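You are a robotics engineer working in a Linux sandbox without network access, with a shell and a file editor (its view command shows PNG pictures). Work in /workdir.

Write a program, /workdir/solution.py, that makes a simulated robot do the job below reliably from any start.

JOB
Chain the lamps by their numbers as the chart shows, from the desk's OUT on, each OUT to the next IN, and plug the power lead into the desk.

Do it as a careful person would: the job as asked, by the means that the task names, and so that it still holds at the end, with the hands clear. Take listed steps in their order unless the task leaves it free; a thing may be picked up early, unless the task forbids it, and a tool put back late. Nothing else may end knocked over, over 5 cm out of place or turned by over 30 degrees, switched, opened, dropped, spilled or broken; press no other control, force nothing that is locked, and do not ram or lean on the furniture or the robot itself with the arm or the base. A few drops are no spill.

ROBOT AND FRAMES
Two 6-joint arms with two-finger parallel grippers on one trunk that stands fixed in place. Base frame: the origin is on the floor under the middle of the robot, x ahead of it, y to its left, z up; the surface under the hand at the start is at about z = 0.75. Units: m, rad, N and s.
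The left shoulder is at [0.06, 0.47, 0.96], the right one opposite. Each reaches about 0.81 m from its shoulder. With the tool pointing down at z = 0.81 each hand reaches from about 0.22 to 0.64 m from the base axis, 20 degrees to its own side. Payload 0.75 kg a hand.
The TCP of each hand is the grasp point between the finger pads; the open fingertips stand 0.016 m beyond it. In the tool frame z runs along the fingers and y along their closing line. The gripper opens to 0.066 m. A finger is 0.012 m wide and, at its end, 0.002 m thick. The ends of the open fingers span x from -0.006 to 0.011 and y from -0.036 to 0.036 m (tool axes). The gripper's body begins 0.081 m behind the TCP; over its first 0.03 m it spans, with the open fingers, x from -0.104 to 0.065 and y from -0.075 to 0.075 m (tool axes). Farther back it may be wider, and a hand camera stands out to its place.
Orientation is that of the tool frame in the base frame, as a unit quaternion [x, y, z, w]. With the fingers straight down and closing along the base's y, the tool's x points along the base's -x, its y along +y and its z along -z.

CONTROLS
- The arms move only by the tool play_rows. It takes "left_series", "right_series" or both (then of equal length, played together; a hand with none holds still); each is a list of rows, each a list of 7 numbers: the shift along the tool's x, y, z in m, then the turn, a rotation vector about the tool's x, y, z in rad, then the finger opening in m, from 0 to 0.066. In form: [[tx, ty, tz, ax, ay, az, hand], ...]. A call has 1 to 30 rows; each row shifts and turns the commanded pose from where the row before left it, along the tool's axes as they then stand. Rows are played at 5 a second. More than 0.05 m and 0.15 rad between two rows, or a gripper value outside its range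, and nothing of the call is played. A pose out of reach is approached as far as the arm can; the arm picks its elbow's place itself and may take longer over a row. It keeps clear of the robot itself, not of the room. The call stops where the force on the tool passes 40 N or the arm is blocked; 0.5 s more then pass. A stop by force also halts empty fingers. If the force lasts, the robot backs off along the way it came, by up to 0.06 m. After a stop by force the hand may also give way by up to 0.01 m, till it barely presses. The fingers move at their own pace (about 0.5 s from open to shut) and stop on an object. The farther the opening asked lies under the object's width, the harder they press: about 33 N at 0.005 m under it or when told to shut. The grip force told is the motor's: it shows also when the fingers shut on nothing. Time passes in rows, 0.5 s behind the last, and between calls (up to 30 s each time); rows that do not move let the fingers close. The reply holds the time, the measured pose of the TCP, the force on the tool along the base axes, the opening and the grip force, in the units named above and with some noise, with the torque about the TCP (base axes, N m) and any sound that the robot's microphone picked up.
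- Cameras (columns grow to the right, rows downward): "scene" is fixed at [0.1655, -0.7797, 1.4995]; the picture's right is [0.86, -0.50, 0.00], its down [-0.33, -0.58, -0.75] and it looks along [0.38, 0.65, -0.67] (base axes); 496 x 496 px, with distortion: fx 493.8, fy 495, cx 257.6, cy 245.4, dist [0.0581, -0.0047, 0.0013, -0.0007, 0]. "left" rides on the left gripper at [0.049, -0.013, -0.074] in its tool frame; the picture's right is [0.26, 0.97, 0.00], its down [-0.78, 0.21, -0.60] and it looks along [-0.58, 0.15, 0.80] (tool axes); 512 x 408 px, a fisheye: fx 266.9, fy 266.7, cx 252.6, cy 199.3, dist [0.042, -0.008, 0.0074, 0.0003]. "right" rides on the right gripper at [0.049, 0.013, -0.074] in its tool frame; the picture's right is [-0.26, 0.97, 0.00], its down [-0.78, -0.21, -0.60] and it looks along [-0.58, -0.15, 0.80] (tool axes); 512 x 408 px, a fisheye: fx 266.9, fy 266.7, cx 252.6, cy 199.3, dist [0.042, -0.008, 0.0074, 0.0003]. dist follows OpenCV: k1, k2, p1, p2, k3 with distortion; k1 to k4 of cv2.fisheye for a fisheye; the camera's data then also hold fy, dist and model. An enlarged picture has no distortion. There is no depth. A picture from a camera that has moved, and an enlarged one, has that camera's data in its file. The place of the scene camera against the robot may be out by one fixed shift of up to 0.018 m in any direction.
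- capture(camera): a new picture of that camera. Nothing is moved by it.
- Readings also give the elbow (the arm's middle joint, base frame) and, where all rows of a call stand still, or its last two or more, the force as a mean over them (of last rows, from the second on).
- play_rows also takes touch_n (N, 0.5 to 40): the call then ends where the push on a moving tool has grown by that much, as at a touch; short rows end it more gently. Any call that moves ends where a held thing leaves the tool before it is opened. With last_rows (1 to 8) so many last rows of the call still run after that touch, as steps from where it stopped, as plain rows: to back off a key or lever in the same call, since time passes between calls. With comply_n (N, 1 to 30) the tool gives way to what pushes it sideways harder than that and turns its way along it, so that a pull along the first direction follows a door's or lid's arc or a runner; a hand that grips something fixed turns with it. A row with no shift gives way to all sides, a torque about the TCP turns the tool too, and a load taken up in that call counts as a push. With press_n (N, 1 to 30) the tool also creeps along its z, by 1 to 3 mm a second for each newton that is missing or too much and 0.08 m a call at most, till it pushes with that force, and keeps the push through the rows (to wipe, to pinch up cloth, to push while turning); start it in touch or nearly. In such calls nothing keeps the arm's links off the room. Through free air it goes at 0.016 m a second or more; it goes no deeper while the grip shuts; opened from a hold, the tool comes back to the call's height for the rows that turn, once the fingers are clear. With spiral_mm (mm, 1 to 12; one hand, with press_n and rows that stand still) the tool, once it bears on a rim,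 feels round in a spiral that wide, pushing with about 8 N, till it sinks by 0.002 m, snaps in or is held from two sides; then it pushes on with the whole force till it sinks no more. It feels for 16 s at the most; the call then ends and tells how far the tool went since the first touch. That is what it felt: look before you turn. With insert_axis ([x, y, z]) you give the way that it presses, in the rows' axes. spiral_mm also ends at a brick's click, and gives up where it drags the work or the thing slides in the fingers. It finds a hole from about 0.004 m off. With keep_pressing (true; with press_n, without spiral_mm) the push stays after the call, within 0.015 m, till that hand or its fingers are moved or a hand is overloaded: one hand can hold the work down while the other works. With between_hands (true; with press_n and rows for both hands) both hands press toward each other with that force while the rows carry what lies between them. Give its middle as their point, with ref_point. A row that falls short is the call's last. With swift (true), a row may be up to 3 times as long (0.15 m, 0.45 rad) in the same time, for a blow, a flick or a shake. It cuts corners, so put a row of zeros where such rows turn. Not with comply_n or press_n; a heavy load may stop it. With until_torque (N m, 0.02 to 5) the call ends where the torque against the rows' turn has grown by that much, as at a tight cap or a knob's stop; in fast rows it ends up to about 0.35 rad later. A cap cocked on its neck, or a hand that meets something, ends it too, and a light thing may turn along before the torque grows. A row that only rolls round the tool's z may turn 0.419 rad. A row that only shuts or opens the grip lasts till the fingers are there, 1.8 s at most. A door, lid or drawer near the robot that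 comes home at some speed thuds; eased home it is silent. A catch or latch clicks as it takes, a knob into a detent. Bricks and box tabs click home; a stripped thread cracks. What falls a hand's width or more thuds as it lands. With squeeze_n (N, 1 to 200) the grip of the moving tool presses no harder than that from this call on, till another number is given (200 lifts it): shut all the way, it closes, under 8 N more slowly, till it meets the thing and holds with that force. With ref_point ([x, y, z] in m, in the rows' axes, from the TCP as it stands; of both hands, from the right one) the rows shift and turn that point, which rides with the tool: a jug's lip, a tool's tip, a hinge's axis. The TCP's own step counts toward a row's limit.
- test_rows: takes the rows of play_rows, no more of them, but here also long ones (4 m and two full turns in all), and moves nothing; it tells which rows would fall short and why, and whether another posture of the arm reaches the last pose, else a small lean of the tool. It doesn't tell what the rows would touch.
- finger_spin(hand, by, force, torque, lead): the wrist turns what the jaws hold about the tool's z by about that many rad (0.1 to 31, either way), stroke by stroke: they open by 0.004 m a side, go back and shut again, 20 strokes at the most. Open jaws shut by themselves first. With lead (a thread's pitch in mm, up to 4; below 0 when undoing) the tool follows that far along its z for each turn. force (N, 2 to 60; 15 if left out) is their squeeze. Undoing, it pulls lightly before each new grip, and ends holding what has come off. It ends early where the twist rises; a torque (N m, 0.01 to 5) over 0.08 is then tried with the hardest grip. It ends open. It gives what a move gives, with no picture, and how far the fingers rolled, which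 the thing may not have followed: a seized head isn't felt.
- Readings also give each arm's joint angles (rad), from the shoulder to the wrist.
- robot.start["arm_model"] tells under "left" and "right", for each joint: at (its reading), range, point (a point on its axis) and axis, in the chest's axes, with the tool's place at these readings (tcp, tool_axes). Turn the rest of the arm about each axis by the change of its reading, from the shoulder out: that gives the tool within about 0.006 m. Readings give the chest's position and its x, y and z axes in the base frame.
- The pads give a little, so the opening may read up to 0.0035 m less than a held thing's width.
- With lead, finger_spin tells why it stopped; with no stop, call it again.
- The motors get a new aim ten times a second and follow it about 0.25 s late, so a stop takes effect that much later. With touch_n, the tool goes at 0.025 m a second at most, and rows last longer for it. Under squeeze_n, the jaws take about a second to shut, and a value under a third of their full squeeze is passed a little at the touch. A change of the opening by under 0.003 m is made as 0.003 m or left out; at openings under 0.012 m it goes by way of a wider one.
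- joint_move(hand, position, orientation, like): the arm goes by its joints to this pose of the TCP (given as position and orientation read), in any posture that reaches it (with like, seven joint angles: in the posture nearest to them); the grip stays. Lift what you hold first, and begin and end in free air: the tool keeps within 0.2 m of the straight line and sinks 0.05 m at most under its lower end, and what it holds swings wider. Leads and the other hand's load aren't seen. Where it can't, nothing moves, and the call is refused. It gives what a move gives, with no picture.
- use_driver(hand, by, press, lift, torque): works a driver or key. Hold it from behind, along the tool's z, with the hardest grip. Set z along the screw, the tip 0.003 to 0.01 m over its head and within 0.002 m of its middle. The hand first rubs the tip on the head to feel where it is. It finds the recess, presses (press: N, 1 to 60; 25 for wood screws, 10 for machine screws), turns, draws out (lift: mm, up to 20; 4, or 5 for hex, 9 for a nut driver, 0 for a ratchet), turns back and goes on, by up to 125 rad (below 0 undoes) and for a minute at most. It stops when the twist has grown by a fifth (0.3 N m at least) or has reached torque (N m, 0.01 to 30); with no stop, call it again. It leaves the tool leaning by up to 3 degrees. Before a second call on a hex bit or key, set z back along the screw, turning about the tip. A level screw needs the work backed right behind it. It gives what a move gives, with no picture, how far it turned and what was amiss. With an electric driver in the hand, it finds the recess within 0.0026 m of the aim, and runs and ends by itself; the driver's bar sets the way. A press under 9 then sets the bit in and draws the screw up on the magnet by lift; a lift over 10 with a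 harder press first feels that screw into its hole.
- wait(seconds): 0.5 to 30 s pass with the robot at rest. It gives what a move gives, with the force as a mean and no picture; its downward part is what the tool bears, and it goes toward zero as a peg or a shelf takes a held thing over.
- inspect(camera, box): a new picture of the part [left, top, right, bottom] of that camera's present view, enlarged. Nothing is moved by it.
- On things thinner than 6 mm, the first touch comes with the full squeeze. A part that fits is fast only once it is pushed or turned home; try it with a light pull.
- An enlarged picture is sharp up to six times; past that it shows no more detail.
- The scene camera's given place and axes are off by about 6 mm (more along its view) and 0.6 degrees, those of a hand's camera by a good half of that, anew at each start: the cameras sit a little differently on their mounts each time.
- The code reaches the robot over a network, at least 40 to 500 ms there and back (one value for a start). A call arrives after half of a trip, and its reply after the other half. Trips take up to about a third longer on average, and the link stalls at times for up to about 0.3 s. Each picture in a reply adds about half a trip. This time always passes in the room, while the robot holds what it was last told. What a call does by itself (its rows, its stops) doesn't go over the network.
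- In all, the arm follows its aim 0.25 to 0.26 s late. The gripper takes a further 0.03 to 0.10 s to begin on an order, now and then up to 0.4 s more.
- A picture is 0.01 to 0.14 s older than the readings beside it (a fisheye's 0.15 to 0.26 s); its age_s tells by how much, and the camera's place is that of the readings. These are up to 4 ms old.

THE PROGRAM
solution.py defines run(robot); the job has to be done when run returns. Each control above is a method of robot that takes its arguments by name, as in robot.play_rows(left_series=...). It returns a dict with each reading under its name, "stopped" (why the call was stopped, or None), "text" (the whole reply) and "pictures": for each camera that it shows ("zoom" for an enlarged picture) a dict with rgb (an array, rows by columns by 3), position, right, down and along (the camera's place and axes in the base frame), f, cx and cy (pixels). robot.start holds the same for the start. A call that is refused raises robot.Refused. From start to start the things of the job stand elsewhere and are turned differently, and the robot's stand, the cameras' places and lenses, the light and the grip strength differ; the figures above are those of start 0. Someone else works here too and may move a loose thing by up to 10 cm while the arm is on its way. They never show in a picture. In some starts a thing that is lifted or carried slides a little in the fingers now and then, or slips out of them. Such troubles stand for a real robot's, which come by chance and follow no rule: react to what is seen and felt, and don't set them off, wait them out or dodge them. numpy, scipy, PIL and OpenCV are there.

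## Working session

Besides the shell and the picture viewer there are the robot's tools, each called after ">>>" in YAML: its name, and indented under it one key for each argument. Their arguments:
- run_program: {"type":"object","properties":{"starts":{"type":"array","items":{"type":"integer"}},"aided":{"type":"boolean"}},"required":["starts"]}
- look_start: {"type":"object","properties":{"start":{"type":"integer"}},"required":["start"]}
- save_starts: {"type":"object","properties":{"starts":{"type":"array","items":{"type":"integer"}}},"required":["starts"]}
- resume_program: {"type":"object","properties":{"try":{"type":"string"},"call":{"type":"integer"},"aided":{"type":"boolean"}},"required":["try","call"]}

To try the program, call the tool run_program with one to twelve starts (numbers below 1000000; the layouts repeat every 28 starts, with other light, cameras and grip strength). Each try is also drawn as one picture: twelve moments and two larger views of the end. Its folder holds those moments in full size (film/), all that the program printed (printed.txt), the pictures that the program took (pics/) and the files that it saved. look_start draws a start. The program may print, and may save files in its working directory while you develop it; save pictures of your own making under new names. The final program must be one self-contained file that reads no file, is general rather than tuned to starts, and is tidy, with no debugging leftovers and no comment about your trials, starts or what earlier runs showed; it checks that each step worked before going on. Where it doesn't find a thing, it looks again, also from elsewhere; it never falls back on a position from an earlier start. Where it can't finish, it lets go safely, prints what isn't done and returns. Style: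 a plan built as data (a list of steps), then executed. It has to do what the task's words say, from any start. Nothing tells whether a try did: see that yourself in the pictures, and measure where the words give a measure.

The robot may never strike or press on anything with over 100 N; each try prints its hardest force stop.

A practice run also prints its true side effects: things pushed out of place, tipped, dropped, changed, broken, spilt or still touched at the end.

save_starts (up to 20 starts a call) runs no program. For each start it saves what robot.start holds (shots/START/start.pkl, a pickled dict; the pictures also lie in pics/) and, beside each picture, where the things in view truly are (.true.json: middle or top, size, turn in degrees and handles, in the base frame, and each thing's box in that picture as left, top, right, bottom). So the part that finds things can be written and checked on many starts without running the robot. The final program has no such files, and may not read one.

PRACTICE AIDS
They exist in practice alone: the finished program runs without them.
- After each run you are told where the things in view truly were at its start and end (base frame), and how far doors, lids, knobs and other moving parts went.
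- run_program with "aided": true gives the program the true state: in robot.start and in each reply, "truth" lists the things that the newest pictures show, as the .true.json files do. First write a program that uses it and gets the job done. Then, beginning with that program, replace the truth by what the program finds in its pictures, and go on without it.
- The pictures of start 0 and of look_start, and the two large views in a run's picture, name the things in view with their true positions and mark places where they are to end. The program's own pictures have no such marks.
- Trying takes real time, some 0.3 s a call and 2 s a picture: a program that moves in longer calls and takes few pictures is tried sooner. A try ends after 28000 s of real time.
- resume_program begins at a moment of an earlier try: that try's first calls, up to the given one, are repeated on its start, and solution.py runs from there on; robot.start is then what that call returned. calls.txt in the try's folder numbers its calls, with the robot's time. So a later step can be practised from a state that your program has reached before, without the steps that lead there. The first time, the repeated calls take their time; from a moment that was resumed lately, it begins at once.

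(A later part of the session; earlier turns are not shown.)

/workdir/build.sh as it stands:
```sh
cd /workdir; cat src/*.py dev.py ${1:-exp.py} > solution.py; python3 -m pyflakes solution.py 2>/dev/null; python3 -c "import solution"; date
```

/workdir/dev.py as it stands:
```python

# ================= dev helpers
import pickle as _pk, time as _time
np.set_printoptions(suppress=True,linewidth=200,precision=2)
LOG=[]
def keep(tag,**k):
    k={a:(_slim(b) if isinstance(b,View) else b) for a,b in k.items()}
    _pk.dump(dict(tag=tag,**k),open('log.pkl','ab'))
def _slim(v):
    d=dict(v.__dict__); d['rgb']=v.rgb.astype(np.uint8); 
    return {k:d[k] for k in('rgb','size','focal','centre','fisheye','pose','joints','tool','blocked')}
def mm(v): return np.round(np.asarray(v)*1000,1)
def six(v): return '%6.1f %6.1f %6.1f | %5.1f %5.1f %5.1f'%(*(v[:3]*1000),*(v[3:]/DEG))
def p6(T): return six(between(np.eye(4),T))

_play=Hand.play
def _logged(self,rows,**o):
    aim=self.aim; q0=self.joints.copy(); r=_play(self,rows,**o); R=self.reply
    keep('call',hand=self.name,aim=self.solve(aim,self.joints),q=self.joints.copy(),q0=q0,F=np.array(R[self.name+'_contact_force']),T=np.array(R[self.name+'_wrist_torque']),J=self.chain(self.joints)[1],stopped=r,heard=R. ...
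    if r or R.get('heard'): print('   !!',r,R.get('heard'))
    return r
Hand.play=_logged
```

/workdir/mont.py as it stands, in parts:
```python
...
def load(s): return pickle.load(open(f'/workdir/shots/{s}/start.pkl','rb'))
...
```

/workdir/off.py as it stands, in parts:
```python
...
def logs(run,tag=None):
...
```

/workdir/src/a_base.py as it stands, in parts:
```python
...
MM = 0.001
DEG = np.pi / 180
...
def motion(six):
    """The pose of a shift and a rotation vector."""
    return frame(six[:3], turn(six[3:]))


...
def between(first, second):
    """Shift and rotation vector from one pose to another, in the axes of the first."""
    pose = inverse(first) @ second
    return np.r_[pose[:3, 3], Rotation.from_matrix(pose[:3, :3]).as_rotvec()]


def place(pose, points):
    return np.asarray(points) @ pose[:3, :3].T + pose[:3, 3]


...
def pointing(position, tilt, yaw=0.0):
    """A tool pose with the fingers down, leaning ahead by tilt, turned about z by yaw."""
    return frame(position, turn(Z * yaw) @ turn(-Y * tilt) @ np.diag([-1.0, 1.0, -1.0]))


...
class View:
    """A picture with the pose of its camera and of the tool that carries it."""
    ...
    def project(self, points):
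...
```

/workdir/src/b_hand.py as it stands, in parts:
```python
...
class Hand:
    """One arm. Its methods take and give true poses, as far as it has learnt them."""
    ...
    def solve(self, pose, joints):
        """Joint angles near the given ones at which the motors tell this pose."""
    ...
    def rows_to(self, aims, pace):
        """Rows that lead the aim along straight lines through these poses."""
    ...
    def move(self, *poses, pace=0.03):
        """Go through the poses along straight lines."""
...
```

```bash
cd /workdir; cat mont.py; python3 - <<'E'
import pickle,numpy as np
np.set_printoptions(suppress=True,precision=3,linewidth=200)
s=pickle.load(open('shots/0/start.pkl','rb'))
print(s.keys())
for n in('left','right'):
    m=s['arm_model'][n]
    for k,v in m.items(): print(n,k,np.array(v))
E
cat runs/014_start0/printed.txt | tail -30; cat runs/014_start8/printed.txt | tail -30
```

```text
import pickle,sys,cv2,numpy as np
def load(s): return pickle.load(open(f'/workdir/shots/{s}/start.pkl','rb'))
def grid(ims,nc):
    h=max(i.shape[0] for i in ims); w=max(i.shape[1] for i in ims)
    nr=(len(ims)+nc-1)//nc
    out=np.zeros((h*nr,w*nc,3),np.uint8)
    for k,i in enumerate(ims):
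        out[k//nc*h:k//nc*h+i.shape[0],k%nc*w:k%nc*w+i.shape[1]]=i
    return out
def save(n,im): cv2.imwrite('/workdir/v/'+n,im[:,:,::-1])
if __name__=='__main__':
    for j in range(0,28,9):
        save(f'scene{j}.png',grid([load(s)['pictures']['scene']['rgb'] for s in range(j,min(28,j+9))],3))
    d=load(0)
    save('s0.png',grid([cv2.resize(d['pictures'][c]['rgb'],None,fx=2,fy=2,interpolation=cv2.INTER_CUBIC) for c in ['left','right']],1))
dict_keys(['stopped', 'text', 'clock', 'left_position', 'left_orientation', 'left_contact_force', 'left_wrist_torque', 'left_finger_gap', 'left_finger_force', 'left_joint angles', 'left_elbow', 'right_position', 'right_orientation', 'right_contact_force', 'right_wrist_torque', 'right_finger_gap', 'right_finger_force', 'right_joint angles', 'right_elbow', 'chest position', 'chest axes', 'pictures', 'arm_model'])
left at [ 1.058  0.282  0.     1.177 -0.001  1.698  1.053]
left range [[-3.054  3.054]
 [-1.815  1.222]
 [ 0.     0.   ]
 [ 0.035  3.107]
 [-3.054  3.054]
 [-1.833  2.199]
 [-3.054  3.054]]
left point [[ 0.06   0.47  -0.048]
 [ 0.06   0.47   0.   ]
 [ 0.06   0.47   0.   ]
 [ 0.129  0.347  0.272]
 [ 0.227  0.174  0.294]
 [ 0.275  0.088  0.305]
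 [ 0.275  0.089  0.201]]
left axis [[ 0.     0.    -1.   ]
 [ 0.871  0.491  0.   ]
 [ 0.     0.     0.   ]
 [ 0.871  0.491  0.   ]
 [-0.488  0.866 -0.112]
 [ 0.871  0.491  0.001]
 [ 0.006 -0.013  1.   ]]
left slides [False False False False False False False]
left tcp [0.274 0.09  0.106]
left tool_axes [[-1.     0.003  0.005]
 [ 0.003  1.     0.013]
 [-0.005  0.013 -1.   ]]
right at [0.898 0.239 0.    1.39  0.002 1.528 0.894]
right range [[-3.054  3.054]
 [-1.815  1.222]
 [ 0.     0.   ]
 [ 0.035  3.107]
 [-3.054  3.054]
 [-1.833  2.199]
 [-3.054  3.054]]
right point [[ 0.06  -0.47  -0.048]
 [ 0.06  -0.47   0.   ]
 [ 0.06  -0.47   0.   ]
 [ 0.14  -0.369  0.277]
 [ 0.265 -0.213  0.266]
 [ 0.327 -0.135  0.26 ]
 [ 0.326 -0.136  0.155]]
right axis [[ 0.     0.     1.   ]
 [-0.782  0.623  0.   ]
 [ 0.     0.     0.   ]
 [-0.782  0.623  0.   ]
 [ 0.622  0.781 -0.058]
 [-0.782  0.623  0.002]
 [-0.011 -0.011 -1.   ]]
right slides [False False False False False False False]
right tcp [ 0.325 -0.137  0.06 ]
right tool_axes [[-1.    -0.003  0.01 ]
 [-0.003  1.    -0.011]
 [-0.01  -0.011 -1.   ]]
  push 15   10.9    0.8    0.5 |   0.3   0.5  -1.0 [-18.2   3.6   2.8] snap
  relax   11.1    0.1   -0.0 |  -0.0   0.8  -0.6 [-3.2  0.9  4. ]
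  open   12.0   -0.8    0.3 |  -0.2   0.9  -0.9 [-0.9 -0.4 -0.7]
[('orange', ' 411.0 -436.7  757.7 |   1.5  -0.3  11.6'), ('orange', ' 400.1 -381.9  757.8 |  -3.2  -0.5  10.5')]
hover  412.6 -436.1  757.5 |   0.4   0.4  11.1 1.0    1.7    0.3   -0.2 |  -1.0   0.8  -0.6
down t=198.1 pose  409.3 -430.4  814.7 |   1.2   1.0  11.6 F [-4.   0.2  1.5] gap 34.0 None
   miss  -36.1    6.3  -30.8 |  -1.4   0.8   0.2
at  413.4 -436.7  758.6 |   0.1  -0.0  11.1 1.0
shut t=199.8 pose  409.9 -430.6  815.0 |   1.6   0.7  11.1 F [-2.7  0.1  1.5] gap 0.0 None
lift t=202.0 pose  428.8 -431.4  891.7 |   1.1  -0.7   9.2 F [-0.1  0.1 -5.8] gap 0.0 None
pre t=203.5 pose  457.4 -422.5  879.5 |   2.2  -0.4  -0.4 F [-5.  -1.1  1.9] gap 0.0 None
held  -16.8  -10.0  -45.6 |  -2.5  -0.9  -0.3 0.19047619047619047 socket    1.0   -0.0    0.7 |  -0.0  -0.0  -0.0 1.0 13
  1.8   1.2 err [14.6  1.  45.6] [9.6 2.2 9.4] [3.  2.1 3.5] vis-kin [-0.2  0.3 -2.3] | [0.4 5.5 3.7] [5.6 5.2 5.5] [11.7  3.1  8.1] [14.1  4.8 10.6] [-5.6 -1.2  1.4]
 -0.2  -1.4 err [3.  2.3 2.4] [ 0.2 -0.8 -0.2] [1.  0.7 0.5] vis-kin [-0.1 -0.4 -1.6] | [ 1.2  0.7 -1.1] [3.9 0.3 0.2] [9.3 1.3 3.5] [10.1  1.2  5.1] [-4.3  0.1  1.3]
 -1.7   0.7 err [ 1.2  6.4 -0. ] [ 2.1 -0.4  1.4] [1.8 0.7 1.4] vis-kin [0.3 1.8 0.2] | [-0.4 -2.6  0.6] [ 5.  -2.6  3.2] [ 8.8 -3.8  4.8] [ 9.7 -2.7  4.8] [-6.6 -0.5  1.7]
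  0.9  -2.0 err [ 0.9  2.7 -0.6] [ 1.5 -0.6  0.5] [1.7 4.7 0.2] vis-kin [ 0.2 -3.   0.4] | [ 0.7  1.5 -1.1] [ 3.6 -0.8 -0.4] [ 9.4 -1.2  3.4] [11.  -2.8  3.9] [-5.3  0.   2. ]
  1.4  -1.7 err [1.2 0.3 0.2] [ 4.8 -4.3  1.7] [1.  4.5 0.4] vis-kin [-0.3 -1.6 -0.6] | [ 0.6  2.5 -1.5] [ 4.3  2.1 -0. ] [8.8 2.8 2.8] [7.9 0.2 2.4] [-5.3  0.1  1.4]
 -2.1  -2.1 err [ 1.2  2.  -0.5] [1.3 0.6 0.5] [ 1.6 -0.4  0.3] vis-kin [-2.3  2.9 -1.9] | [ 1.3 -2.6 -1. ] [ 4.2 -2.7  0.5] [ 8.4 -5.3  2.7] [ 5.9 -4.3  0.5] [-5.6  0.3  2.7]
  0.1   1.5 err [ 0.3  2.6 -1.3] [2.6 9.1 2.5] [0.4 4.9 0.7] vis-kin [-2.   1.5 -2.6] | [ 0.9 -1.6  1.7] [ 4.5 -1.8  3.9] [8.9 1.7 6.3] [ 8.4 -4.4  6.1] [-5.8 -0.8  2. ]
 -0.7   1.6 err [ 1.8 -3.3 -0.4] [ 1.6 -1.   0.3] [0.5 1.3 0.1] vis-kin [0.6 1.6 1.5] | [ 0.7 -2.1  2.5] [ 2.9 -1.6  3. ] [ 8.1 -2.6  5.9] [ 8.7 -2.6  6.4] [-5.2 -0.4  2.1]
 -1.0  -0.6 err [-2.1  4.7 -1.4] [0.2 1.8 0.4] [-1.   8.8 -0. ] vis-kin [-0.7 -5.6  0.1] | [ 3.3 -5.8  0.9] [ 5.  -3.4  0.7] [11.6 -4.9  4.6] [10.7 -2.6  3.6] [-6.2 -0.9  2.4]
 -0.4   1.0 err [ 1.6  3.2 -0.1] [0.9 5.6 0.7] [ 1.8 -0.9 -0.7] vis-kin [-2.5  0.7 -0.6] | [-1.5 -2.2  0.5] [ 1.7 -2.2  1.7] [ 7.6 -1.4  4.6] [ 5.4 -1.7  2.3] [-5.8 -0.7  1.8]
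  0.0   0.0 err [-1.   2.8 -1.5] [1.3 8.  0.9] [-0.4  3.4 -0.4] vis-kin [-1.3 -2.8 -1.9] | [0.1 0.9 0.4] [ 5.  -2.   1.9] [ 8.7 -6.1  4. ] [ 9.9 -6.8  4.9] [-3.2 -1.2  0.7]
  push 10   23.2  -10.8   13.9 |   1.8  -2.8  -0.3 [-4.4  0.2  2.3] None
  push 15   40.2  -16.2   25.4 |   1.6  -3.8  -0.1 [-11.4   0.9   3.7] None
  push 20   61.9  -22.6   43.1 |   1.5  -4.6  -0.1 [-9.8  1.2  0.9] None
  push 25   87.1  -31.5   66.3 |   1.4  -5.8  -0.4 [-8.   0.1  1.3] None
  push 30  113.6  -39.5   92.9 |   1.4  -6.2  -0.4 [-8.6  1.5 -0.8] None
  relax  128.2  -40.5  132.6 |   2.2  -6.4  -1.5 [ 2.3  0.9 -4.6]
  open  128.8  -39.6  133.4 |   2.3  -6.6  -1.4 [ 3.9  1.2 -3.9]
  push 25   20.0    6.9    1.4 |   0.4  -0.1  -0.1 [-33.7   6.1   1.9] snap
  relax   19.7    7.2    2.0 |   0.3  -0.4  -0.0 [-0.5 -0.3  6.5]
  open   19.6    7.2    2.1 |   0.3  -0.4  -0.0 [-0.1 -0.5 -0.9]
[('orange', ' 423.3 -433.4  758.5 |   1.9   1.8  22.9'), ('orange', ' 402.2 -382.2  758.6 |  -1.8   1.6  22.1')]
hover  424.6 -430.3  754.3 |  -0.8  -0.5  21.9 1.0    2.5    2.1   -4.2 |  -3.0  -1.7  -0.9
down t=173.8 pose  406.3 -435.9  768.9 |   0.7   0.1  21.3 F [-15.8  -0.3  25. ] gap 33.5 None
   miss   -0.1    1.7   -2.3 |  -0.2  -0.1   0.9
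at  427.4 -428.9  755.1 |  -4.4  -2.0  22.2 0.9436619718309859
shut t=175.0 pose  409.0 -441.7  768.8 |   0.4  -0.3  20.7 F [-8.3 -3.  13.1] gap 15.8 None
lift t=176.4 pose  410.6 -437.4  796.4 |   0.6  -0.6  21.0 F [ 7.4 -0.7 -3.6] gap 15.8 None
pre t=178.7 pose  473.8 -437.1  785.9 |   5.4   0.7  -4.2 F [-4.7 -2.5  3.5] gap 15.8 None
held    2.5    4.9    1.1 |  -5.3  -0.7   3.6 0.2247191011235955 socket    2.2    1.5    0.8 |  -0.0  -0.1   0.0 0.9807692307692307 51
 -1.3  -1.9 err [4.7 7.3 3.1] [-3.2  8.1 -0.1] [7.2 8.4 6.3] vis-kin [ 1.1 -4.1 -0.8] | [0.3 1.9 1.8] [-1.4 -1.4 -1. ] [ 9.2 -0.4  6.2] [11.5  1.3  5.9] [-7.4  0.6  0.9]
 -1.1   2.1 err [-0.2 -0.6  1.4] [-1.   1.9 -0.1] [0.3 1.  2.2] vis-kin [0.1 3.1 0.3] | [-5.5  3.   0.9] [12.4  2.4 12.5] [12.5  2.5 12.4] [10.9  1.2 13. ] [-10.7   0.8   4.1]
  2.1   0.6 err [10.2  5.8  7.4] [6.8 3.5 7. ] [-3.8 -4.1 -1.6] vis-kin [-0.7  0.6 -2.6] | [-9.5 -0.8 -2.5] [-8.1 -0.5 -1.9] [-3.  -2.6  0.8] [-2.2  2.4  0.2] [-4.5 -0.2  3.3]
  1.1  -0.4 err [-8.2 -9.5  0.7] [-0.9 -2.3  2.8] [0.1 1.3 2.4] vis-kin [ 1.   0.2 -2.1] | [-1.5  3.   2.2] [4.3 2.3 3.8] [5.8 0.  4.8] [6.4 2.7 1.7] [-4.3 -0.1  1.5]
  0.7  -1.7 err [11.6  8.3  9.3] [7.9 7.7 7.7] [3.8 3.5 4.1] vis-kin [-0.3 -0.8 -1.4] | [-5.7 -6.4 -3.7] [1.6 0.7 2.6] [-0.4 -9.8 -0.5] [-1.1 -8.3 -3.3] [-5.3 -0.5  2.7]
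 -0.8  -1.6 err [-8.2 -5.9 -0.9] [ 4.6 11.1  9.3] [-3.6 -0.9 -1.3] vis-kin [-0.8 -4.1 -4. ] | [-4.3 -3.4 -1.6] [-7.5  0.5 -4. ] [-2.2 -1.3 -0.5] [-1.9  1.8 -4.6] [-5.  -0.6  3.4]
 -0.1   1.5 err [-5.6 -5.3  0. ] [ 5.3 15.   9.7] [-3.3  1.9  0.2] vis-kin [-4.1 -4.1 -2.6] | [-4.   0.1  0.7] [-3.9  0.3  0.6] [0.3 0.4 3.2] [-1.   2.9 -1.2] [-4.7 -0.9  3.6]
  1.4   1.6 err [-3.9 -0.5 -1.7] [-2.4  1.5  1.4] [-0.2  1.9  3.5] vis-kin [-2.2  0.5 -3. ] | [-1.   3.5  5.2] [0.9 5.4 4.9] [0.5 5.8 4.5] [0.4 3.6 2.5] [-3.4 -1.4  2.4]
  1.1   1.8 err [ 6.5 12.  10.3] [-3.9 -0.8 -3.1] [-4.4 -3.  -2.1] vis-kin [-0.3 -4.8 -4.3] | [-6.3  0.1 -0.1] [-1.2 -0.2  2.7] [2.5 0.  5.1] [3.4 2.2 4.2] [-6.5  0.1  3.7]
 -0.5  -0.3 err [ 4.8  3.6 -1.1] [ 8.6 13.3 10.9] [7.3 8.6 5.8] vis-kin [-1.  -0.2 -2.3] | [-4.8 -3.6 -1.4] [5.5 2.8 4.5] [8.6 2.3 6.7] [8.8 2.1 7.4] [-5.5 -0.2  3.4]
  0.0   0.0 err [-8.6 -2.3 -6.2] [ 9.8  6.7 11. ] [7.8 7.3 7.6] vis-kin [-2.4  0.8 -2.6] | [5.1 6.  8.8] [4.8 2.7 6.6] [9.6 2.8 9.4] [8.7 2.2 7.1] [-4.  -0.7  2.7]
  push 10   12.3    2.6   10.4 |   8.4  -4.7   2.2 [-7.8  0.7  1.6] None
  push 15   13.1    2.8   11.4 |   8.8  -4.9   1.8 [-19.5  -1.1   4.7] None
  push 20   13.2    3.2   11.5 |   8.9  -4.7   2.1 [-23.4  -1.2   6.3] None
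  push 25   15.8   -4.7   13.3 |   8.9  -5.2   1.7 [-26.2  -2.4   5.8] None
  push 30   17.2   -7.9   14.2 |   8.8  -4.9   2.5 [-33.8  -1.7   5.8] None
  relax   21.9   -2.2   22.9 |  13.8  -8.0   2.5 [-11.1  -3.2   2.9]
  open   23.6    8.4   26.0 |  14.7  -8.3   3.8 [-1.8  0.4 -1.2]
```

View /workdir/start0/pics/000_scene.png

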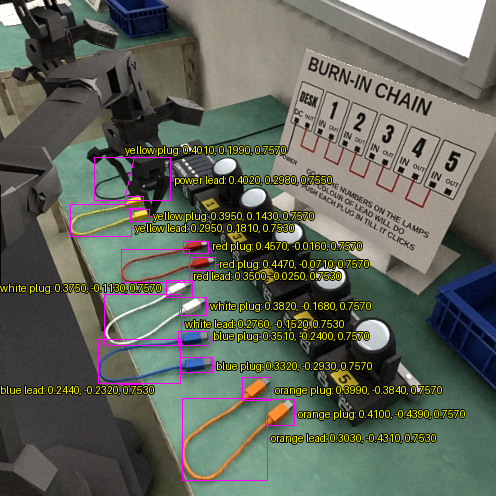

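```bash
cd /workdir; cat > p1.py <<'E'
from off import *
class R: pass
r=R(); r.start=pickle.load(open('shots/0/start.pkl','rb'))
h=Hand(r,'right')
for x in (.33,.40,.475,.525):
  print('x',x)
  for y in (.05,-.05,-.15,-.25,-.35,-.45,-.52,-.6):
    s='%5.2f '%y
    for tilt in (0,15,30,45,60):
        q=h.joints.copy()
        for a in np.linspace(0,1,10):
            q=h.solve(pointing(np.array([.32,-.14,1.0])*(1-a)+a*np.array([x,y,.78]),tilt*DEG*a),q)
        s+=' | %2d: %5.2f %5.2f %5.2f %5.2f'%(tilt,q[2],q[3],q[4],q[5])
    print(s)
E
python3 p1.py
python3 - <<'E'
import sys; sys.path.insert(0,'/workdir')
from off import *
for run in('014_start0','014_start8'):
    L=logs(run,'call')
    L=[e for e in L if e['hand']=='right']
    print(run)
    for e in L[8:22]: print('%.1f'%e['clock'],'aim',e['aim'],'q',e['q'],e['F'],e['n'],e['stopped'])
E
```

```text
x 0.33
 0.05  |  0:  0.71  0.00  1.35  1.09 | 15:  0.94 -0.27  1.13  1.28 | 30:  1.08 -0.59  1.02  1.55 | 45:  1.16 -0.93  1.02  1.84 | 60:  1.17 -1.23  1.13  2.09
-0.05  |  0:  1.40  0.00  1.00  1.00 | 15:  1.54 -0.32  0.82  1.30 | 30:  1.65 -0.74  0.76  1.72 | 45:  1.71 -1.14  0.84  2.13 | 60:  1.72 -1.42  1.02  2.42
-0.15  |  0:  1.81  0.00  0.80  0.87 | 15:  1.95 -0.39  0.60  1.28 | 30:  2.05 -0.97  0.56  1.91 | 45:  2.12 -1.43  0.72  2.43 | 60:  2.13 -1.65  0.98  2.73
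-0.25  |  0:  2.11  0.00  0.66  0.68 | 15:  2.26 -0.47  0.42  1.20 | 30:  2.38 -1.36  0.42  2.18 | 45:  2.46 -1.82  0.68  2.77 | 60:  2.47 -1.94  1.01  3.05
-0.35  |  0:  2.32  0.00  0.56  0.42 | 15:  2.49 -0.51  0.26  0.98 | 30:  2.64 -2.03  0.33  2.60 | 45:  2.73 -2.35  0.75  3.09 | 60:  2.76 -2.33  1.19  3.33
-0.45  |  0:  2.41  0.00  0.52  0.07 | 15:  2.59 -0.16  0.15  0.24 | 30:  2.76 -2.95  0.31  3.06 | 45:  2.88 -3.00  0.89  3.16 | 60:  2.91 -2.97  1.55  3.24
-0.52  |  0:  2.39 -0.00  0.53 -0.18 | 15:  2.58  0.35  0.17 -0.57 | 30:  2.74 -0.48 -0.31  0.21 | 45:  2.86 -3.49  0.85  3.11 | 60:  2.89 -3.55  1.45  2.94
-0.60  |  0:  2.30 -0.00  0.57 -0.45 | 15:  2.47  0.51  0.27 -1.02 | 30:  2.61  1.95  0.33 -2.55 | 45:  2.71 -0.85 -0.73  0.08 | 60:  2.73 -4.00  1.16  2.98
x 0.4
 0.05  |  0:  0.46  0.00  1.47  0.99 | 15:  0.58 -0.24  1.28  1.12 | 30:  0.86 -0.55  1.06  1.37 | 45:  1.00 -0.91  0.99  1.69 | 60:  1.05 -1.25  1.05  1.97
-0.05  |  0:  1.13  0.00  1.14  0.89 | 15:  1.34 -0.28  0.89  1.13 | 30:  1.49 -0.69  0.75  1.53 | 45:  1.58 -1.15  0.78  1.99 | 60:  1.62 -1.49  0.94  2.34
-0.15  |  0:  1.58  0.00  0.92  0.75 | 15:  1.75 -0.32  0.66  1.07 | 30:  1.89 -0.89  0.54  1.67 | 45:  1.99 -1.47  0.65  2.30 | 60:  2.02 -1.77  0.90  2.66
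-0.25  |  0:  1.87  0.00  0.77  0.57 | 15:  2.05 -0.35  0.48  0.94 | 30:  2.20 -1.23  0.37  1.87 | 45:  2.31 -1.91  0.59  2.64 | 60:  2.35 -2.12  0.94  2.95
-0.35  |  0:  2.06  0.00  0.68  0.34 | 15:  2.25 -0.30  0.34  0.67 | 30:  2.42 -1.84  0.23  2.25 | 45:  2.54 -2.45  0.61  2.95 | 60:  2.59 -2.53  1.07  3.16
-0.45  |  0:  2.14  0.00  0.64  0.06 | 15:  2.34 -0.07  0.27  0.13 | 30:  2.52 -2.89  0.17  2.97 | 45:  2.65 -3.03  0.66  3.12 | 60:  2.71 -3.03  1.21  3.16
-0.52  |  0:  2.13 -0.00  0.65 -0.15 | 15:  2.33  0.16  0.28 -0.32 | 30:  2.50  2.53  0.18 -2.72 | 45:  2.63 -3.43  0.65  3.20 | 60:  2.69 -3.41  1.18  3.10
-0.60  |  0:  2.04 -0.00  0.69 -0.37 | 15:  2.24  0.31  0.35 -0.71 | 30:  2.40  1.76  0.24 -2.20 | 45:  2.52 -0.75 -0.61  0.22 | 60:  2.57 -3.80  1.05  3.14
x 0.475
 0.05  |  0:  0.04  0.00  1.68  0.90 | 15:  0.05 -0.20  1.51  0.95 | 30:  0.04 -0.45  1.37  1.06 | 45:  0.67 -0.83  1.02  1.45 | 60:  0.79 -1.21  1.00  1.78
-0.05  |  0:  0.64  0.00  1.38  0.79 | 15:  1.02 -0.23  1.02  0.96 | 30:  1.24 -0.60  0.79  1.30 | 45:  1.38 -1.09  0.73  1.78 | 60:  1.45 -1.52  0.85  2.20
-0.15  |  0:  1.24  0.00  1.08  0.66 | 15:  1.48 -0.25  0.76  0.89 | 30:  1.67 -0.74  0.55  1.38 | 45:  1.79 -1.42  0.57  2.09 | 60:  1.85 -1.85  0.80  2.54
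-0.25  |  0:  1.56  0.00  0.92  0.49 | 15:  1.78 -0.24  0.59  0.73 | 30:  1.96 -0.95  0.36  1.46 | 45:  2.09 -1.89  0.48  2.44 | 60:  2.16 -2.22  0.82  2.83
-0.35  |  0:  1.75  0.00  0.83  0.28 | 15:  1.97 -0.18  0.46  0.47 | 30:  2.16 -1.24  0.19  1.56 | 45:  2.30 -2.45  0.46  2.80 | 60:  2.37 -2.62  0.89  3.04
-0.45  |  0:  1.82  0.00  0.80  0.05 | 15:  2.05 -0.04  0.41  0.08 | 30:  2.24 -1.92  0.03  1.97 | 45:  2.39 -3.03  0.47  3.09 | 60:  2.47 -3.05  0.95  3.13
-0.52  |  0:  1.81 -0.00  0.80 -0.12 | 15:  2.04  0.09  0.42 -0.21 | 30:  2.23  1.57  0.08 -1.71 | 45:  2.37 -3.43  0.47  3.27 | 60:  2.45 -3.36  0.94  3.17
-0.60  |  0:  1.73 -0.00  0.84 -0.30 | 15:  1.95  0.19  0.47 -0.50 | 30:  2.14  1.21  0.21 -1.55 | 45:  2.28 -0.75 -0.46  0.37 | 60:  2.35 -3.70  0.88  3.26
x 0.525
 0.05  |  0:  0.34  0.00  1.53  0.84 | 15:  0.06 -0.19  1.50  0.89 | 30:  0.21 -0.42  1.26  1.02 | 45:  0.06 -0.69  1.19  1.14 | 60:  0.43 -1.10  1.01  1.54
-0.05  |  0:  0.32  0.00  1.54  0.73 | 15:  0.66 -0.20  1.18  0.85 | 30:  1.01 -0.52  0.86  1.14 | 45:  1.20 -1.00  0.73  1.61 | 60:  1.29 -1.49  0.79  2.08
-0.15  |  0:  0.94  0.00  1.23  0.60 | 15:  1.25 -0.21  0.86  0.78 | 30:  1.48 -0.63  0.59  1.19 | 45:  1.63 -1.33  0.54  1.90 | 60:  1.71 -1.85  0.73  2.44
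-0.25  |  0:  1.31  0.00  1.05  0.44 | 15:  1.57 -0.19  0.68  0.62 | 30:  1.78 -0.74  0.39  1.18 | 45:  1.92 -1.78  0.42  2.25 | 60:  2.01 -2.24  0.73  2.75
-0.35  |  0:  1.50  0.00  0.95  0.25 | 15:  1.76 -0.13  0.56  0.39 | 30:  1.96 -0.79  0.22  1.05 | 45:  2.12 -2.38  0.36  2.67 | 60:  2.20 -2.65  0.77  2.98
-0.45  |  0:  1.58  0.00  0.91  0.04 | 15:  1.83 -0.03  0.51  0.07 | 30:  2.04 -0.28  0.10  0.32 | 45:  2.20 -3.02  0.35  3.07 | 60:  2.29 -3.06  0.81  3.12
-0.52  |  0:  1.57 -0.00  0.92 -0.11 | 15:  1.82  0.06  0.52 -0.17 | 30:  2.03  0.58  0.12 -0.70 | 45:  2.19 -3.46  0.35  3.33 | 60:  2.27 -3.35  0.80  3.20
-0.60  |  0:  1.49 -0.00  0.96 -0.27 | 15:  1.74  0.14  0.57 -0.42 | 30:  1.95  0.79  0.24 -1.08 | 45:  2.10  2.31  0.37 -2.63 | 60:  2.19 -3.67  0.77  3.32
014_start0
193.0 aim [ 0.09 -0.04  2.07  0.05  1.06  0.15] q [ 0.09 -0.05  2.09  0.07  1.07  0.14] [-5.6  0.1  0.5] 4 None
195.5 aim [ 0.    0.16  2.6   2.49  0.11 -2.56] q [ 0.03 -0.    2.52  0.57  0.12 -0.6 ] [ 1.1 -0.8  2.4] 7 None
198.1 aim [ 0.02  0.31  2.54  2.83  0.2  -2.88] q [ 0.04  0.15  2.47  1.42  0.06 -1.44] [-4.   0.2  1.5] 5 None
199.8 aim [ 0.02  0.31  2.54  2.83  0.2  -2.88] q [ 0.03  0.15  2.47  1.48  0.06 -1.5 ] [-2.7  0.1  1.5] 1 None
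202.0 aim [ 0.03  0.04  2.45  0.75  0.12 -0.76] q [ 0.04 -0.05  2.35  0.28  0.27 -0.25] [-0.1  0.1 -5.8] 7 None
203.5 aim [ 0.11  0.17  2.35 -0.25  0.07  0.47] q [ 0.11  0.06  2.26 -0.07  0.25  0.31] [-5.  -1.1  1.9] 3 None
205.3 aim [ 0.09  0.2   2.29 -0.01  0.11  0.21] q [ 0.1   0.11  2.2  -0.    0.27  0.23] [-6.4 -0.5  0.5] 3 None
207.9 aim [ 0.09  0.32  2.33  0.01 -0.04  0.19] q [ 0.1   0.2   2.24 -0.03  0.13  0.26] [1.7 0.  3.8] 9 None
209.1 aim [ 0.09  0.34  2.33 -0.03 -0.06  0.23] q [ 0.1   0.21  2.25 -0.07  0.11  0.3 ] [1.3 0.1 3.7] 2 None
210.8 aim [ 0.09  0.34  2.31 -0.06 -0.06  0.26] q [ 0.1   0.22  2.24 -0.    0.11  0.23] [-6.3  0.4  2.5] 2 None
211.8 aim [ 0.08  0.34  2.3  -0.07 -0.05  0.27] q [0.1  0.22 2.23 0.04 0.11 0.18] [-4.4  1.2  2.6] 1 None
213.1 aim [ 0.08  0.34  2.29 -0.07 -0.06  0.26] q [0.09 0.23 2.22 0.01 0.1  0.21] [-5.6 -1.2  1.4] 2 None
215.2 aim [ 0.1   0.29  2.33 -0.06 -0.04  0.26] q [ 0.1   0.2   2.24 -0.01  0.12  0.23] [ 7.5  0.1 -4.8] 4 None
216.8 aim [ 0.09  0.28  2.41 -0.02 -0.11  0.22] q [0.1  0.17 2.32 0.04 0.07 0.18] [ 6.2  1.  -3.6] 4 None
014_start8
169.1 aim [0.07 0.11 1.88 0.06 1.1  0.07] q [0.07 0.11 1.9  0.08 1.1  0.06] [-7.  -0.9 -0.1] 6 None
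171.9 aim [-0.08  0.2   2.52  1.8   0.21 -2.17] q [-0.07  0.19  2.52  1.78  0.23 -2.14] [0.8 0.5 2. ] 8 None
173.8 aim [-0.04  0.35  2.47  2.27  0.24 -2.6 ] q [-0.04  0.34  2.47  2.25  0.24 -2.56] [-15.8  -0.3  25. ] 5 None
175.0 aim [-0.04  0.35  2.47  2.27  0.24 -2.6 ] q [-0.05  0.34  2.47  2.26  0.24 -2.58] [-8.3 -3.  13.1] 1 None
176.4 aim [-0.05  0.22  2.47  1.92  0.19 -2.23] q [-0.04  0.23  2.47  1.91  0.2  -2.21] [ 7.4 -0.7 -3.6] 3 None
178.7 aim [ 0.06  0.37  2.24  1.71 -0.02 -1.49] q [ 0.06  0.37  2.25  1.95 -0.01 -1.73] [-4.7 -2.5  3.5] 5 None
180.7 aim [ 0.06  0.42  2.17  3.06  0.01 -2.81] q [ 0.06  0.42  2.18  2.38  0.   -2.12] [-5.5  0.2  4.6] 6 None
181.9 aim [0.04 0.43 2.17 0.14 0.06 0.09] q [ 0.06  0.42  2.18  2.    0.01 -1.74] [-1.6  0.5  1.2] 3 None
183.6 aim [ 0.03  0.44  2.14  1.22  0.02 -1.  ] q [ 0.05  0.44  2.16  2.57  0.05 -2.35] [-5.5  1.4  2.8] 4 None
185.0 aim [ 0.02  0.43  2.15  0.32  0.07 -0.11] q [ 0.04  0.44  2.16  2.5   0.03 -2.26] [ 3.3  0.2 -1.9] 3 None
185.8 aim [ 0.01  0.44  2.14  0.32  0.07 -0.1 ] q [ 0.03  0.44  2.16  2.28  0.02 -2.04] [-4.5 -0.2  3.7] 1 None
187.4 aim [ 0.01  0.44  2.13  1.61  0.02 -1.4 ] q [ 0.04  0.44  2.15  2.82  0.06 -2.59] [-7.4  0.6  0.9] 4 None
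189.4 aim [ 0.03  0.39  2.17  0.24  0.09 -0.02] q [ 0.05  0.41  2.19  2.57  0.01 -2.32] [ 7.1 -0.6 -7.1] 6 None
190.4 aim [ 0.03  0.37  2.24  3.21 -0.03 -2.99] q [ 0.05  0.4   2.21  2.47  0.02 -2.23] [ 6.9  0.9 -4.6] 4 None
```

```bash
cd /workdir; cat runs/014_start0/calls.txt | sed -n 1,5p; ls runs/014_start0; python3 - <<'E'
import json,glob,numpy as np
for s in range(28):
    f=glob.glob(f'/workdir/shots/{s}/pics/*scene*.true.json')[0]
    d=json.load(open(f))
    if s==0: print(json.dumps(d)[:1800])
E
```

```text
1 2.9 s play_rows
2 5.5 s play_rows
3 8.1 s play_rows
4 8.4 s inspect
5 10.4 s play_rows
calls.txt
film
film.png
log.pkl
pics
printed.txt
solution.py
{"time_s": 0.0, "things": [{"name": "yellow lead", "centre": [0.295, 0.181, 0.753], "corners": [[0.242, 0.16, 0.752], [0.366, 0.146, 0.757], [0.371, 0.202, 0.757], [0.253, 0.214, 0.752]], "top_z": 0.757, "box": [70, 204, 131, 236]}, {"name": "yellow plug", "centre": [0.401, 0.199, 0.757], "size": [0.017, 0.015, 0.045], "yaw": -96.0, "tilt": 90, "foot_top_z": [0.75, 0.765], "box": [125, 196, 143, 208]}, {"name": "yellow plug", "centre": [0.395, 0.143, 0.757], "size": [0.017, 0.015, 0.045], "yaw": -96.0, "tilt": 90, "foot_top_z": [0.75, 0.765], "box": [130, 209, 149, 221]}, {"name": "red lead", "centre": [0.35, -0.025, 0.753], "corners": [[0.289, -0.033, 0.752], [0.418, -0.066, 0.757], [0.428, -0.011, 0.757], [0.302, 0.007, 0.752]], "top_z": 0.757, "box": [121, 249, 189, 282]}, {"name": "red plug", "centre": [0.457, -0.016, 0.757], "size": [0.017, 0.015, 0.045], "yaw": -101.0, "tilt": 90, "foot_top_z": [0.75, 0.765], "box": [183, 241, 208, 253]}, {"name": "red plug", "centre": [0.447, -0.071, 0.757], "size": [0.017, 0.015, 0.045], "yaw": -101.0, "tilt": 90, "foot_top_z": [0.75, 0.765], "box": [189, 257, 215, 270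]}, {"name": "white lead", "centre": [0.276, -0.152, 0.753], "corners": [[0.219, -0.136, 0.752], [0.223, -0.175, 0.752], [0.352, -0.172, 0.757], [0.346, -0.116, 0.757]], "top_z": 0.757, "box": [104, 294, 181, 345]}, {"name": "white plug", "centre": [0.375, -0.113, 0.757], "size": [0.017, 0.015, 0.045], "yaw": -83.0, "tilt": 90, "foot_top_z": [0.75, 0.765], "box": [166, 280, 192, 297]}, {"name": "white plug", "centre": [0.382, -0.168, 0.757], "size": [0.017, 0.015, 0.045], "yaw": -83.0, "tilt": 90, "foot_top_z": [0.75, 0.765], "box": [179, 297, 206, 315]}, {"name": "blue lead", "centre": [0.244, -0.232, 0.753], "corners": [[0.185, -0.236, 0.75], [0.304, -0.283, 0.75
```

```bash
cd /workdir; ls runs/014_start8/film; python3 - <<'E'
import json,glob,numpy as np
f=glob.glob(f'/workdir/shots/0/pics/*scene*.true.json')[0]
d=json.load(open(f))
for t in d['things']:
    if 'lead' not in t['name'] and 'plug' not in t['name'] or 'power' in t['name']: print(t)
E
```

```text
00_0s.png
01_20s.png
02_43s.png
03_61s.png
04_81s.png
05_97s.png
06_124s.png
07_147s.png
08_186s.png
09_219s.png
10_272s.png
11_303s.png
{'name': 'power lead', 'centre': [0.402, 0.298, 0.755], 'corners': [[0.336, 0.321, 0.752], [0.331, 0.262, 0.752], [0.535, 0.325, 0.768], [0.535, 0.325, 0.768]], 'top_z': 0.769, 'box': [94, 157, 170, 200]}
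```

View /workdir/runs/014_start8/film.png

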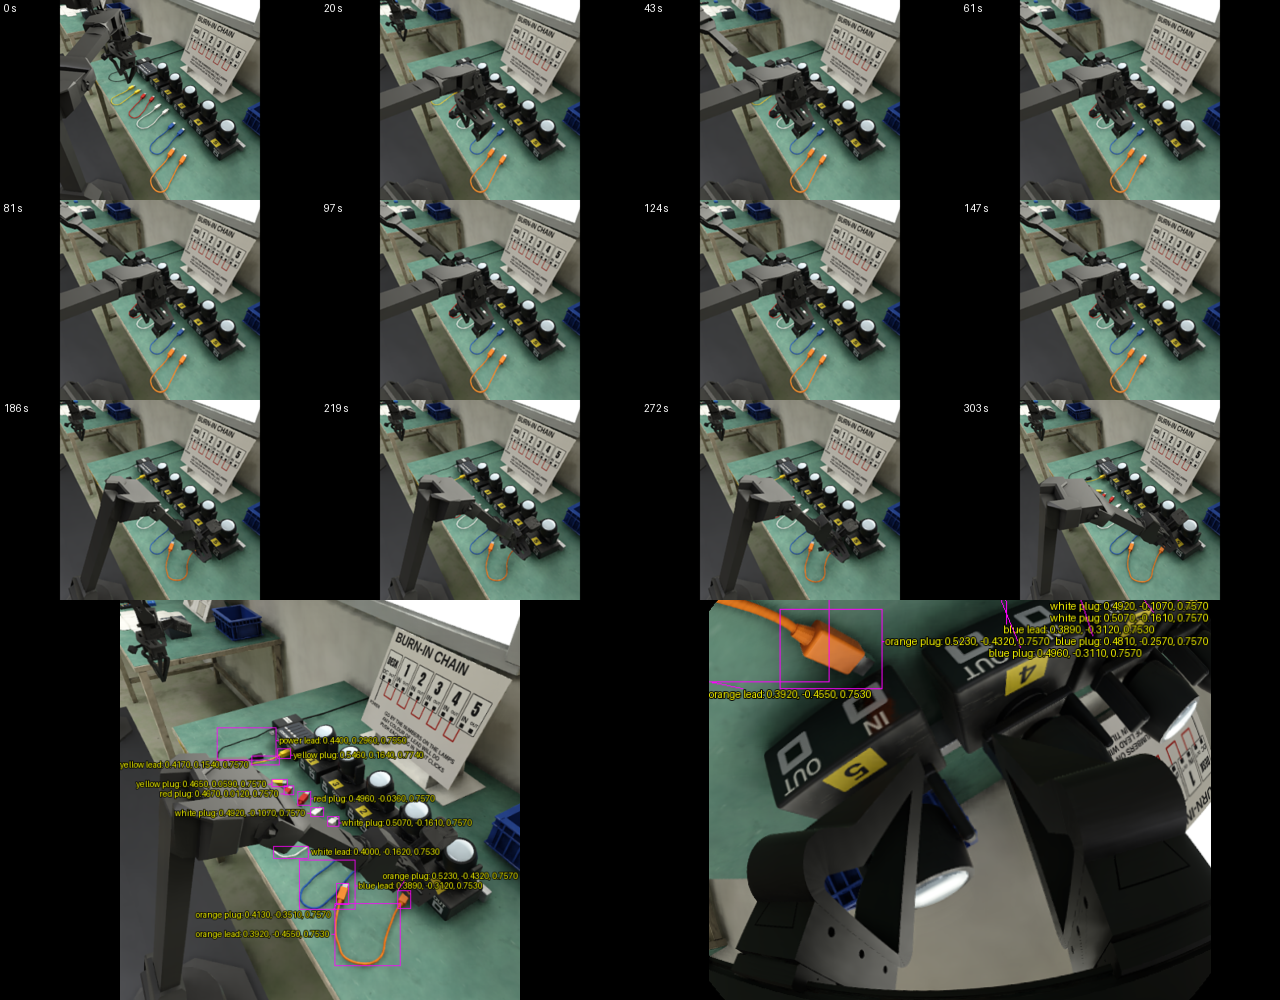

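```bash
cd /workdir; cat > exp3.py <<'E'
DIGITS=np.zeros((5,108))
def run(robot):
    L,R=[Hand(robot,n) for n in('left','right')]
    L.move(pointing((.30,.40,1.0),0))
    R.opening=16*MM
    def shot(tag):
        sc=View(robot.capture(camera='scene')['pictures']['scene'])
        c=sc.project(place(R.pose,(-.02,0,-.06))); b=[int(x) for x in (*(c-80),*(c+80))]
        b=list(map(int,np.clip(b,0,495)))
        v=View(robot.inspect(camera='scene',box=b)['pictures']['zoom']); keep('g',view=v,tool=R.pose)
    # closing line towards the scene camera
    eye=np.array([0.1655, -0.7797, 1.4995])
    R.move(pointing((.42,-.30,1.0),0)); shot('a')
    R.move(pointing((.42,-.30,1.0),0,-.5)@motion(np.array([0,0,0,.6,0,0]))); shot('b')
    R.move(pointing((.42,-.30,1.0),0,-.5)@motion(np.array([0,0,0,-.6,0,0]))); shot('b')
    R.move(pointing((.36,-.30,1.0),40*DEG,-1.6)); shot('c')
    R.move(pointing((.36,-.45,.95),0))
    for t,z in ((10,.83),(15,.83),(20,.83),(25,.83),(30,.83),(35,.83),(40,.83),(45,.83),(30,.83),(15,.83),(15,.9)):
        g=pointing((.38,-.45,z),t*DEG)
        R.move(g); print(t,six(between(g,R.pose)),R.joints); print(R.reply['text'][:260].replace('\n',' | '))
    print(R.reply['text'])
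    R.move(pointing((.38,-.45,.83),10*DEG,.2))
    g=pointing((.38,-.45,.80),30*DEG,.2)
    a=R.aim; rows=R.rows_to([g],.03); R.aim=a
    print(robot.test_rows(right_series=[[float(x) for x in r] for r in rows])['text'])
    R.move(g); print(six(between(g,R.pose)),R.joints); print(R.reply['text'])
    g=pointing((.38,-.45,.81),30*DEG,-.2)
    R.move(g); print(six(between(g,R.pose)),R.joints); print(R.reply['text'])
    g=pointing((.38,-.45,.9),0*DEG,0)
    R.move(g); print(six(between(g,R.pose)),R.joints); print(R.reply['text'])
E
sh build.sh exp3.py
```

```text
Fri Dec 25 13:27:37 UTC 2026
```

>>> run_program:
  starts: [0]

```text
start 0: the program ran to its end; ended at 40 s after 30 calls; force stops 0; side effects: none; picture: runs/015_start0/film.png
truly, at the start (base frame, m): yellow lead middle [0.295, 0.181, 0.753]; yellow plug middle [0.401, 0.199, 0.757], turned -96.0 degrees; yellow plug middle [0.395, 0.143, 0.757], turned -96.0 degrees; red lead middle [0.35, -0.025, 0.753]; red plug middle [0.457, -0.016, 0.757], turned -101.0 degrees; red plug middle [0.447, -0.071, 0.757], turned -101.0 degrees; white lead middle [0.276, -0.152, 0.753]; white plug middle [0.375, -0.113, 0.757], turned -83.0 degrees; white plug middle [0.382, -0.168, 0.757], turned -83.0 degrees; blue lead middle [0.244, -0.232, 0.753]; blue plug middle [0.351, -0.24, 0.757], turned -110.0 degrees; blue plug middle [0.332, -0.293, 0.757], turned -110.0 degrees; orange lead middle [0.303, -0.431, 0.753]; orange plug middle [0.399, -0.384, 0.757], turned -79.0 degrees; orange plug middle [0.41, -0.439, 0.757], turned -79.0 degrees; power lead middle [0.402, 0.298, 0.755]
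truly, at the end (base frame, m): yellow lead middle [0.295, 0.181, 0.753]; yellow plug middle [0.401, 0.199, 0.757], turned -96.0 degrees; yellow plug middle [0.395, 0.143, 0.757], turned -96.0 degrees; red lead middle [0.35, -0.025, 0.753]; red plug middle [0.457, -0.016, 0.757], turned -101.0 degrees; red plug middle [0.447, -0.071, 0.757], turned -101.0 degrees; white lead middle [0.276, -0.152, 0.753]; white plug middle [0.375, -0.113, 0.757], turned -83.0 degrees; white plug middle [0.382, -0.168, 0.757], turned -83.0 degrees; blue lead middle [0.244, -0.232, 0.753]; blue plug middle [0.351, -0.24, 0.757], turned -110.0 degrees; blue plug middle [0.332, -0.293, 0.757], turned -110.0 degrees; orange lead middle [0.303, -0.431, 0.753]; orange plug middle [0.399, -0.384, 0.757], turned -79.0 degrees; orange plug middle [0.41, -0.439, 0.757], turned -79.0 degrees; power lead middle [0.402, 0.298, 0.755]
ht_contact_force: [0.3, -1.8, 2.1]
right_wrist_torque: [0.0, 0.14, 0.08]
right_finger_gap: 0.0161
right_finger_force: 0.1
right_joint angles: [0.063, 0.028, 0.0, 2.562, 0.548, 0.056, -0.689]
right_elbow: [0.128, -0.4659, 1.2581]
right hand out of reach, approached as far as the arm can: row 1 (row 1: the arm can't take that pose from this posture; short by 0.005 m and 0.052 rad)
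right joints allow a turn about the tool's z of: [4.189, -2.269]
chest position: [-0.0002, 0.0001, 0.96]
chest axes: [[1.0, 0.0, 0.0], [0.0, 1.0, 0.0], [0.0, 0.0, 1.0]]
  -8.4    4.7  -15.5 |  -8.8   0.5 -20.2 [ 0.06  0.03  2.56  0.49  0.05 -0.61]
clock: 38.2
left_position: [0.2987, 0.4015, 0.9988]
left_orientation: [-0.003, 1.0, -0.007, 0.005]
left_contact_force: [1.9, -0.6, -0.7]
left_wrist_torque: [0.05, 0.03, -0.01]
left_finger_gap: 0.066
left_finger_force: 0.0
left_joint angles: [0.271, -0.351, 0.0, 2.136, 0.01, 1.346, 0.272]
left_elbow: [0.0141, 0.483, 1.262]
right_position: [0.3805, -0.4453, 0.8276]
right_orientation: [-0.093, 0.963, 0.003, 0.251]
right_contact_force: [0.2, -1.3, 0.9]
right_wrist_torque: [0.06, 0.09, -0.04]
right_finger_gap: 0.0161
right_finger_force: 0.1
right_joint angles: [0.063, 0.028, 0.0, 2.566, 0.497, 0.045, -0.621]
right_elbow: [0.128, -0.4659, 1.2581]
right hand out of reach, approached as far as the arm can: row 1 (row 1: the arm can't take that pose from this posture; short by 0.003 m and 0.087 rad)
right joints allow a turn about the tool's z of: [3.84, -2.967]
chest position: [-0.0002, 0.0001, 0.96]
chest axes: [[1.0, 0.0, 0.0], [0.0, 1.0, 0.0], [0.0, 0.0, 1.0]]
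   2.4    8.4  -15.1 |   2.5   1.4 -21.1 [ 0.12  0.    2.07 -0.05  1.09 -0.23]
clock: 40.0
left_position: [0.2987, 0.4015, 0.9988]
left_orientation: [-0.003, 1.0, -0.007, 0.005]
left_contact_force: [2.0, -1.0, -0.1]
left_wrist_torque: [0.07, 0.01, 0.0]
left_finger_gap: 0.066
left_finger_force: 0.0
left_joint angles: [0.271, -0.351, 0.0, 2.136, 0.01, 1.344, 0.272]
left_elbow: [0.0141, 0.483, 1.262]
right_position: [0.3776, -0.4416, 0.9151]
right_orientation: [-0.183, 0.983, -0.022, -0.012]
right_contact_force: [-5.9, -0.5, -1.3]
right_wrist_torque: [0.07, -0.08, -0.06]
right_finger_gap: 0.0161
right_finger_force: 0.1
right_joint angles: [0.117, 0.002, 0.0, 2.073, -0.051, 1.087, -0.225]
right_elbow: [0.12, -0.4631, 1.2599]
right joints allow a turn about the tool's z of: [3.142, -2.793]
chest position: [-0.0002, 0.0001, 0.96]
chest axes: [[1.0, 0.0, 0.0], [0.0, 1.0, 0.0], [0.0, 0.0, 1.0]]
```

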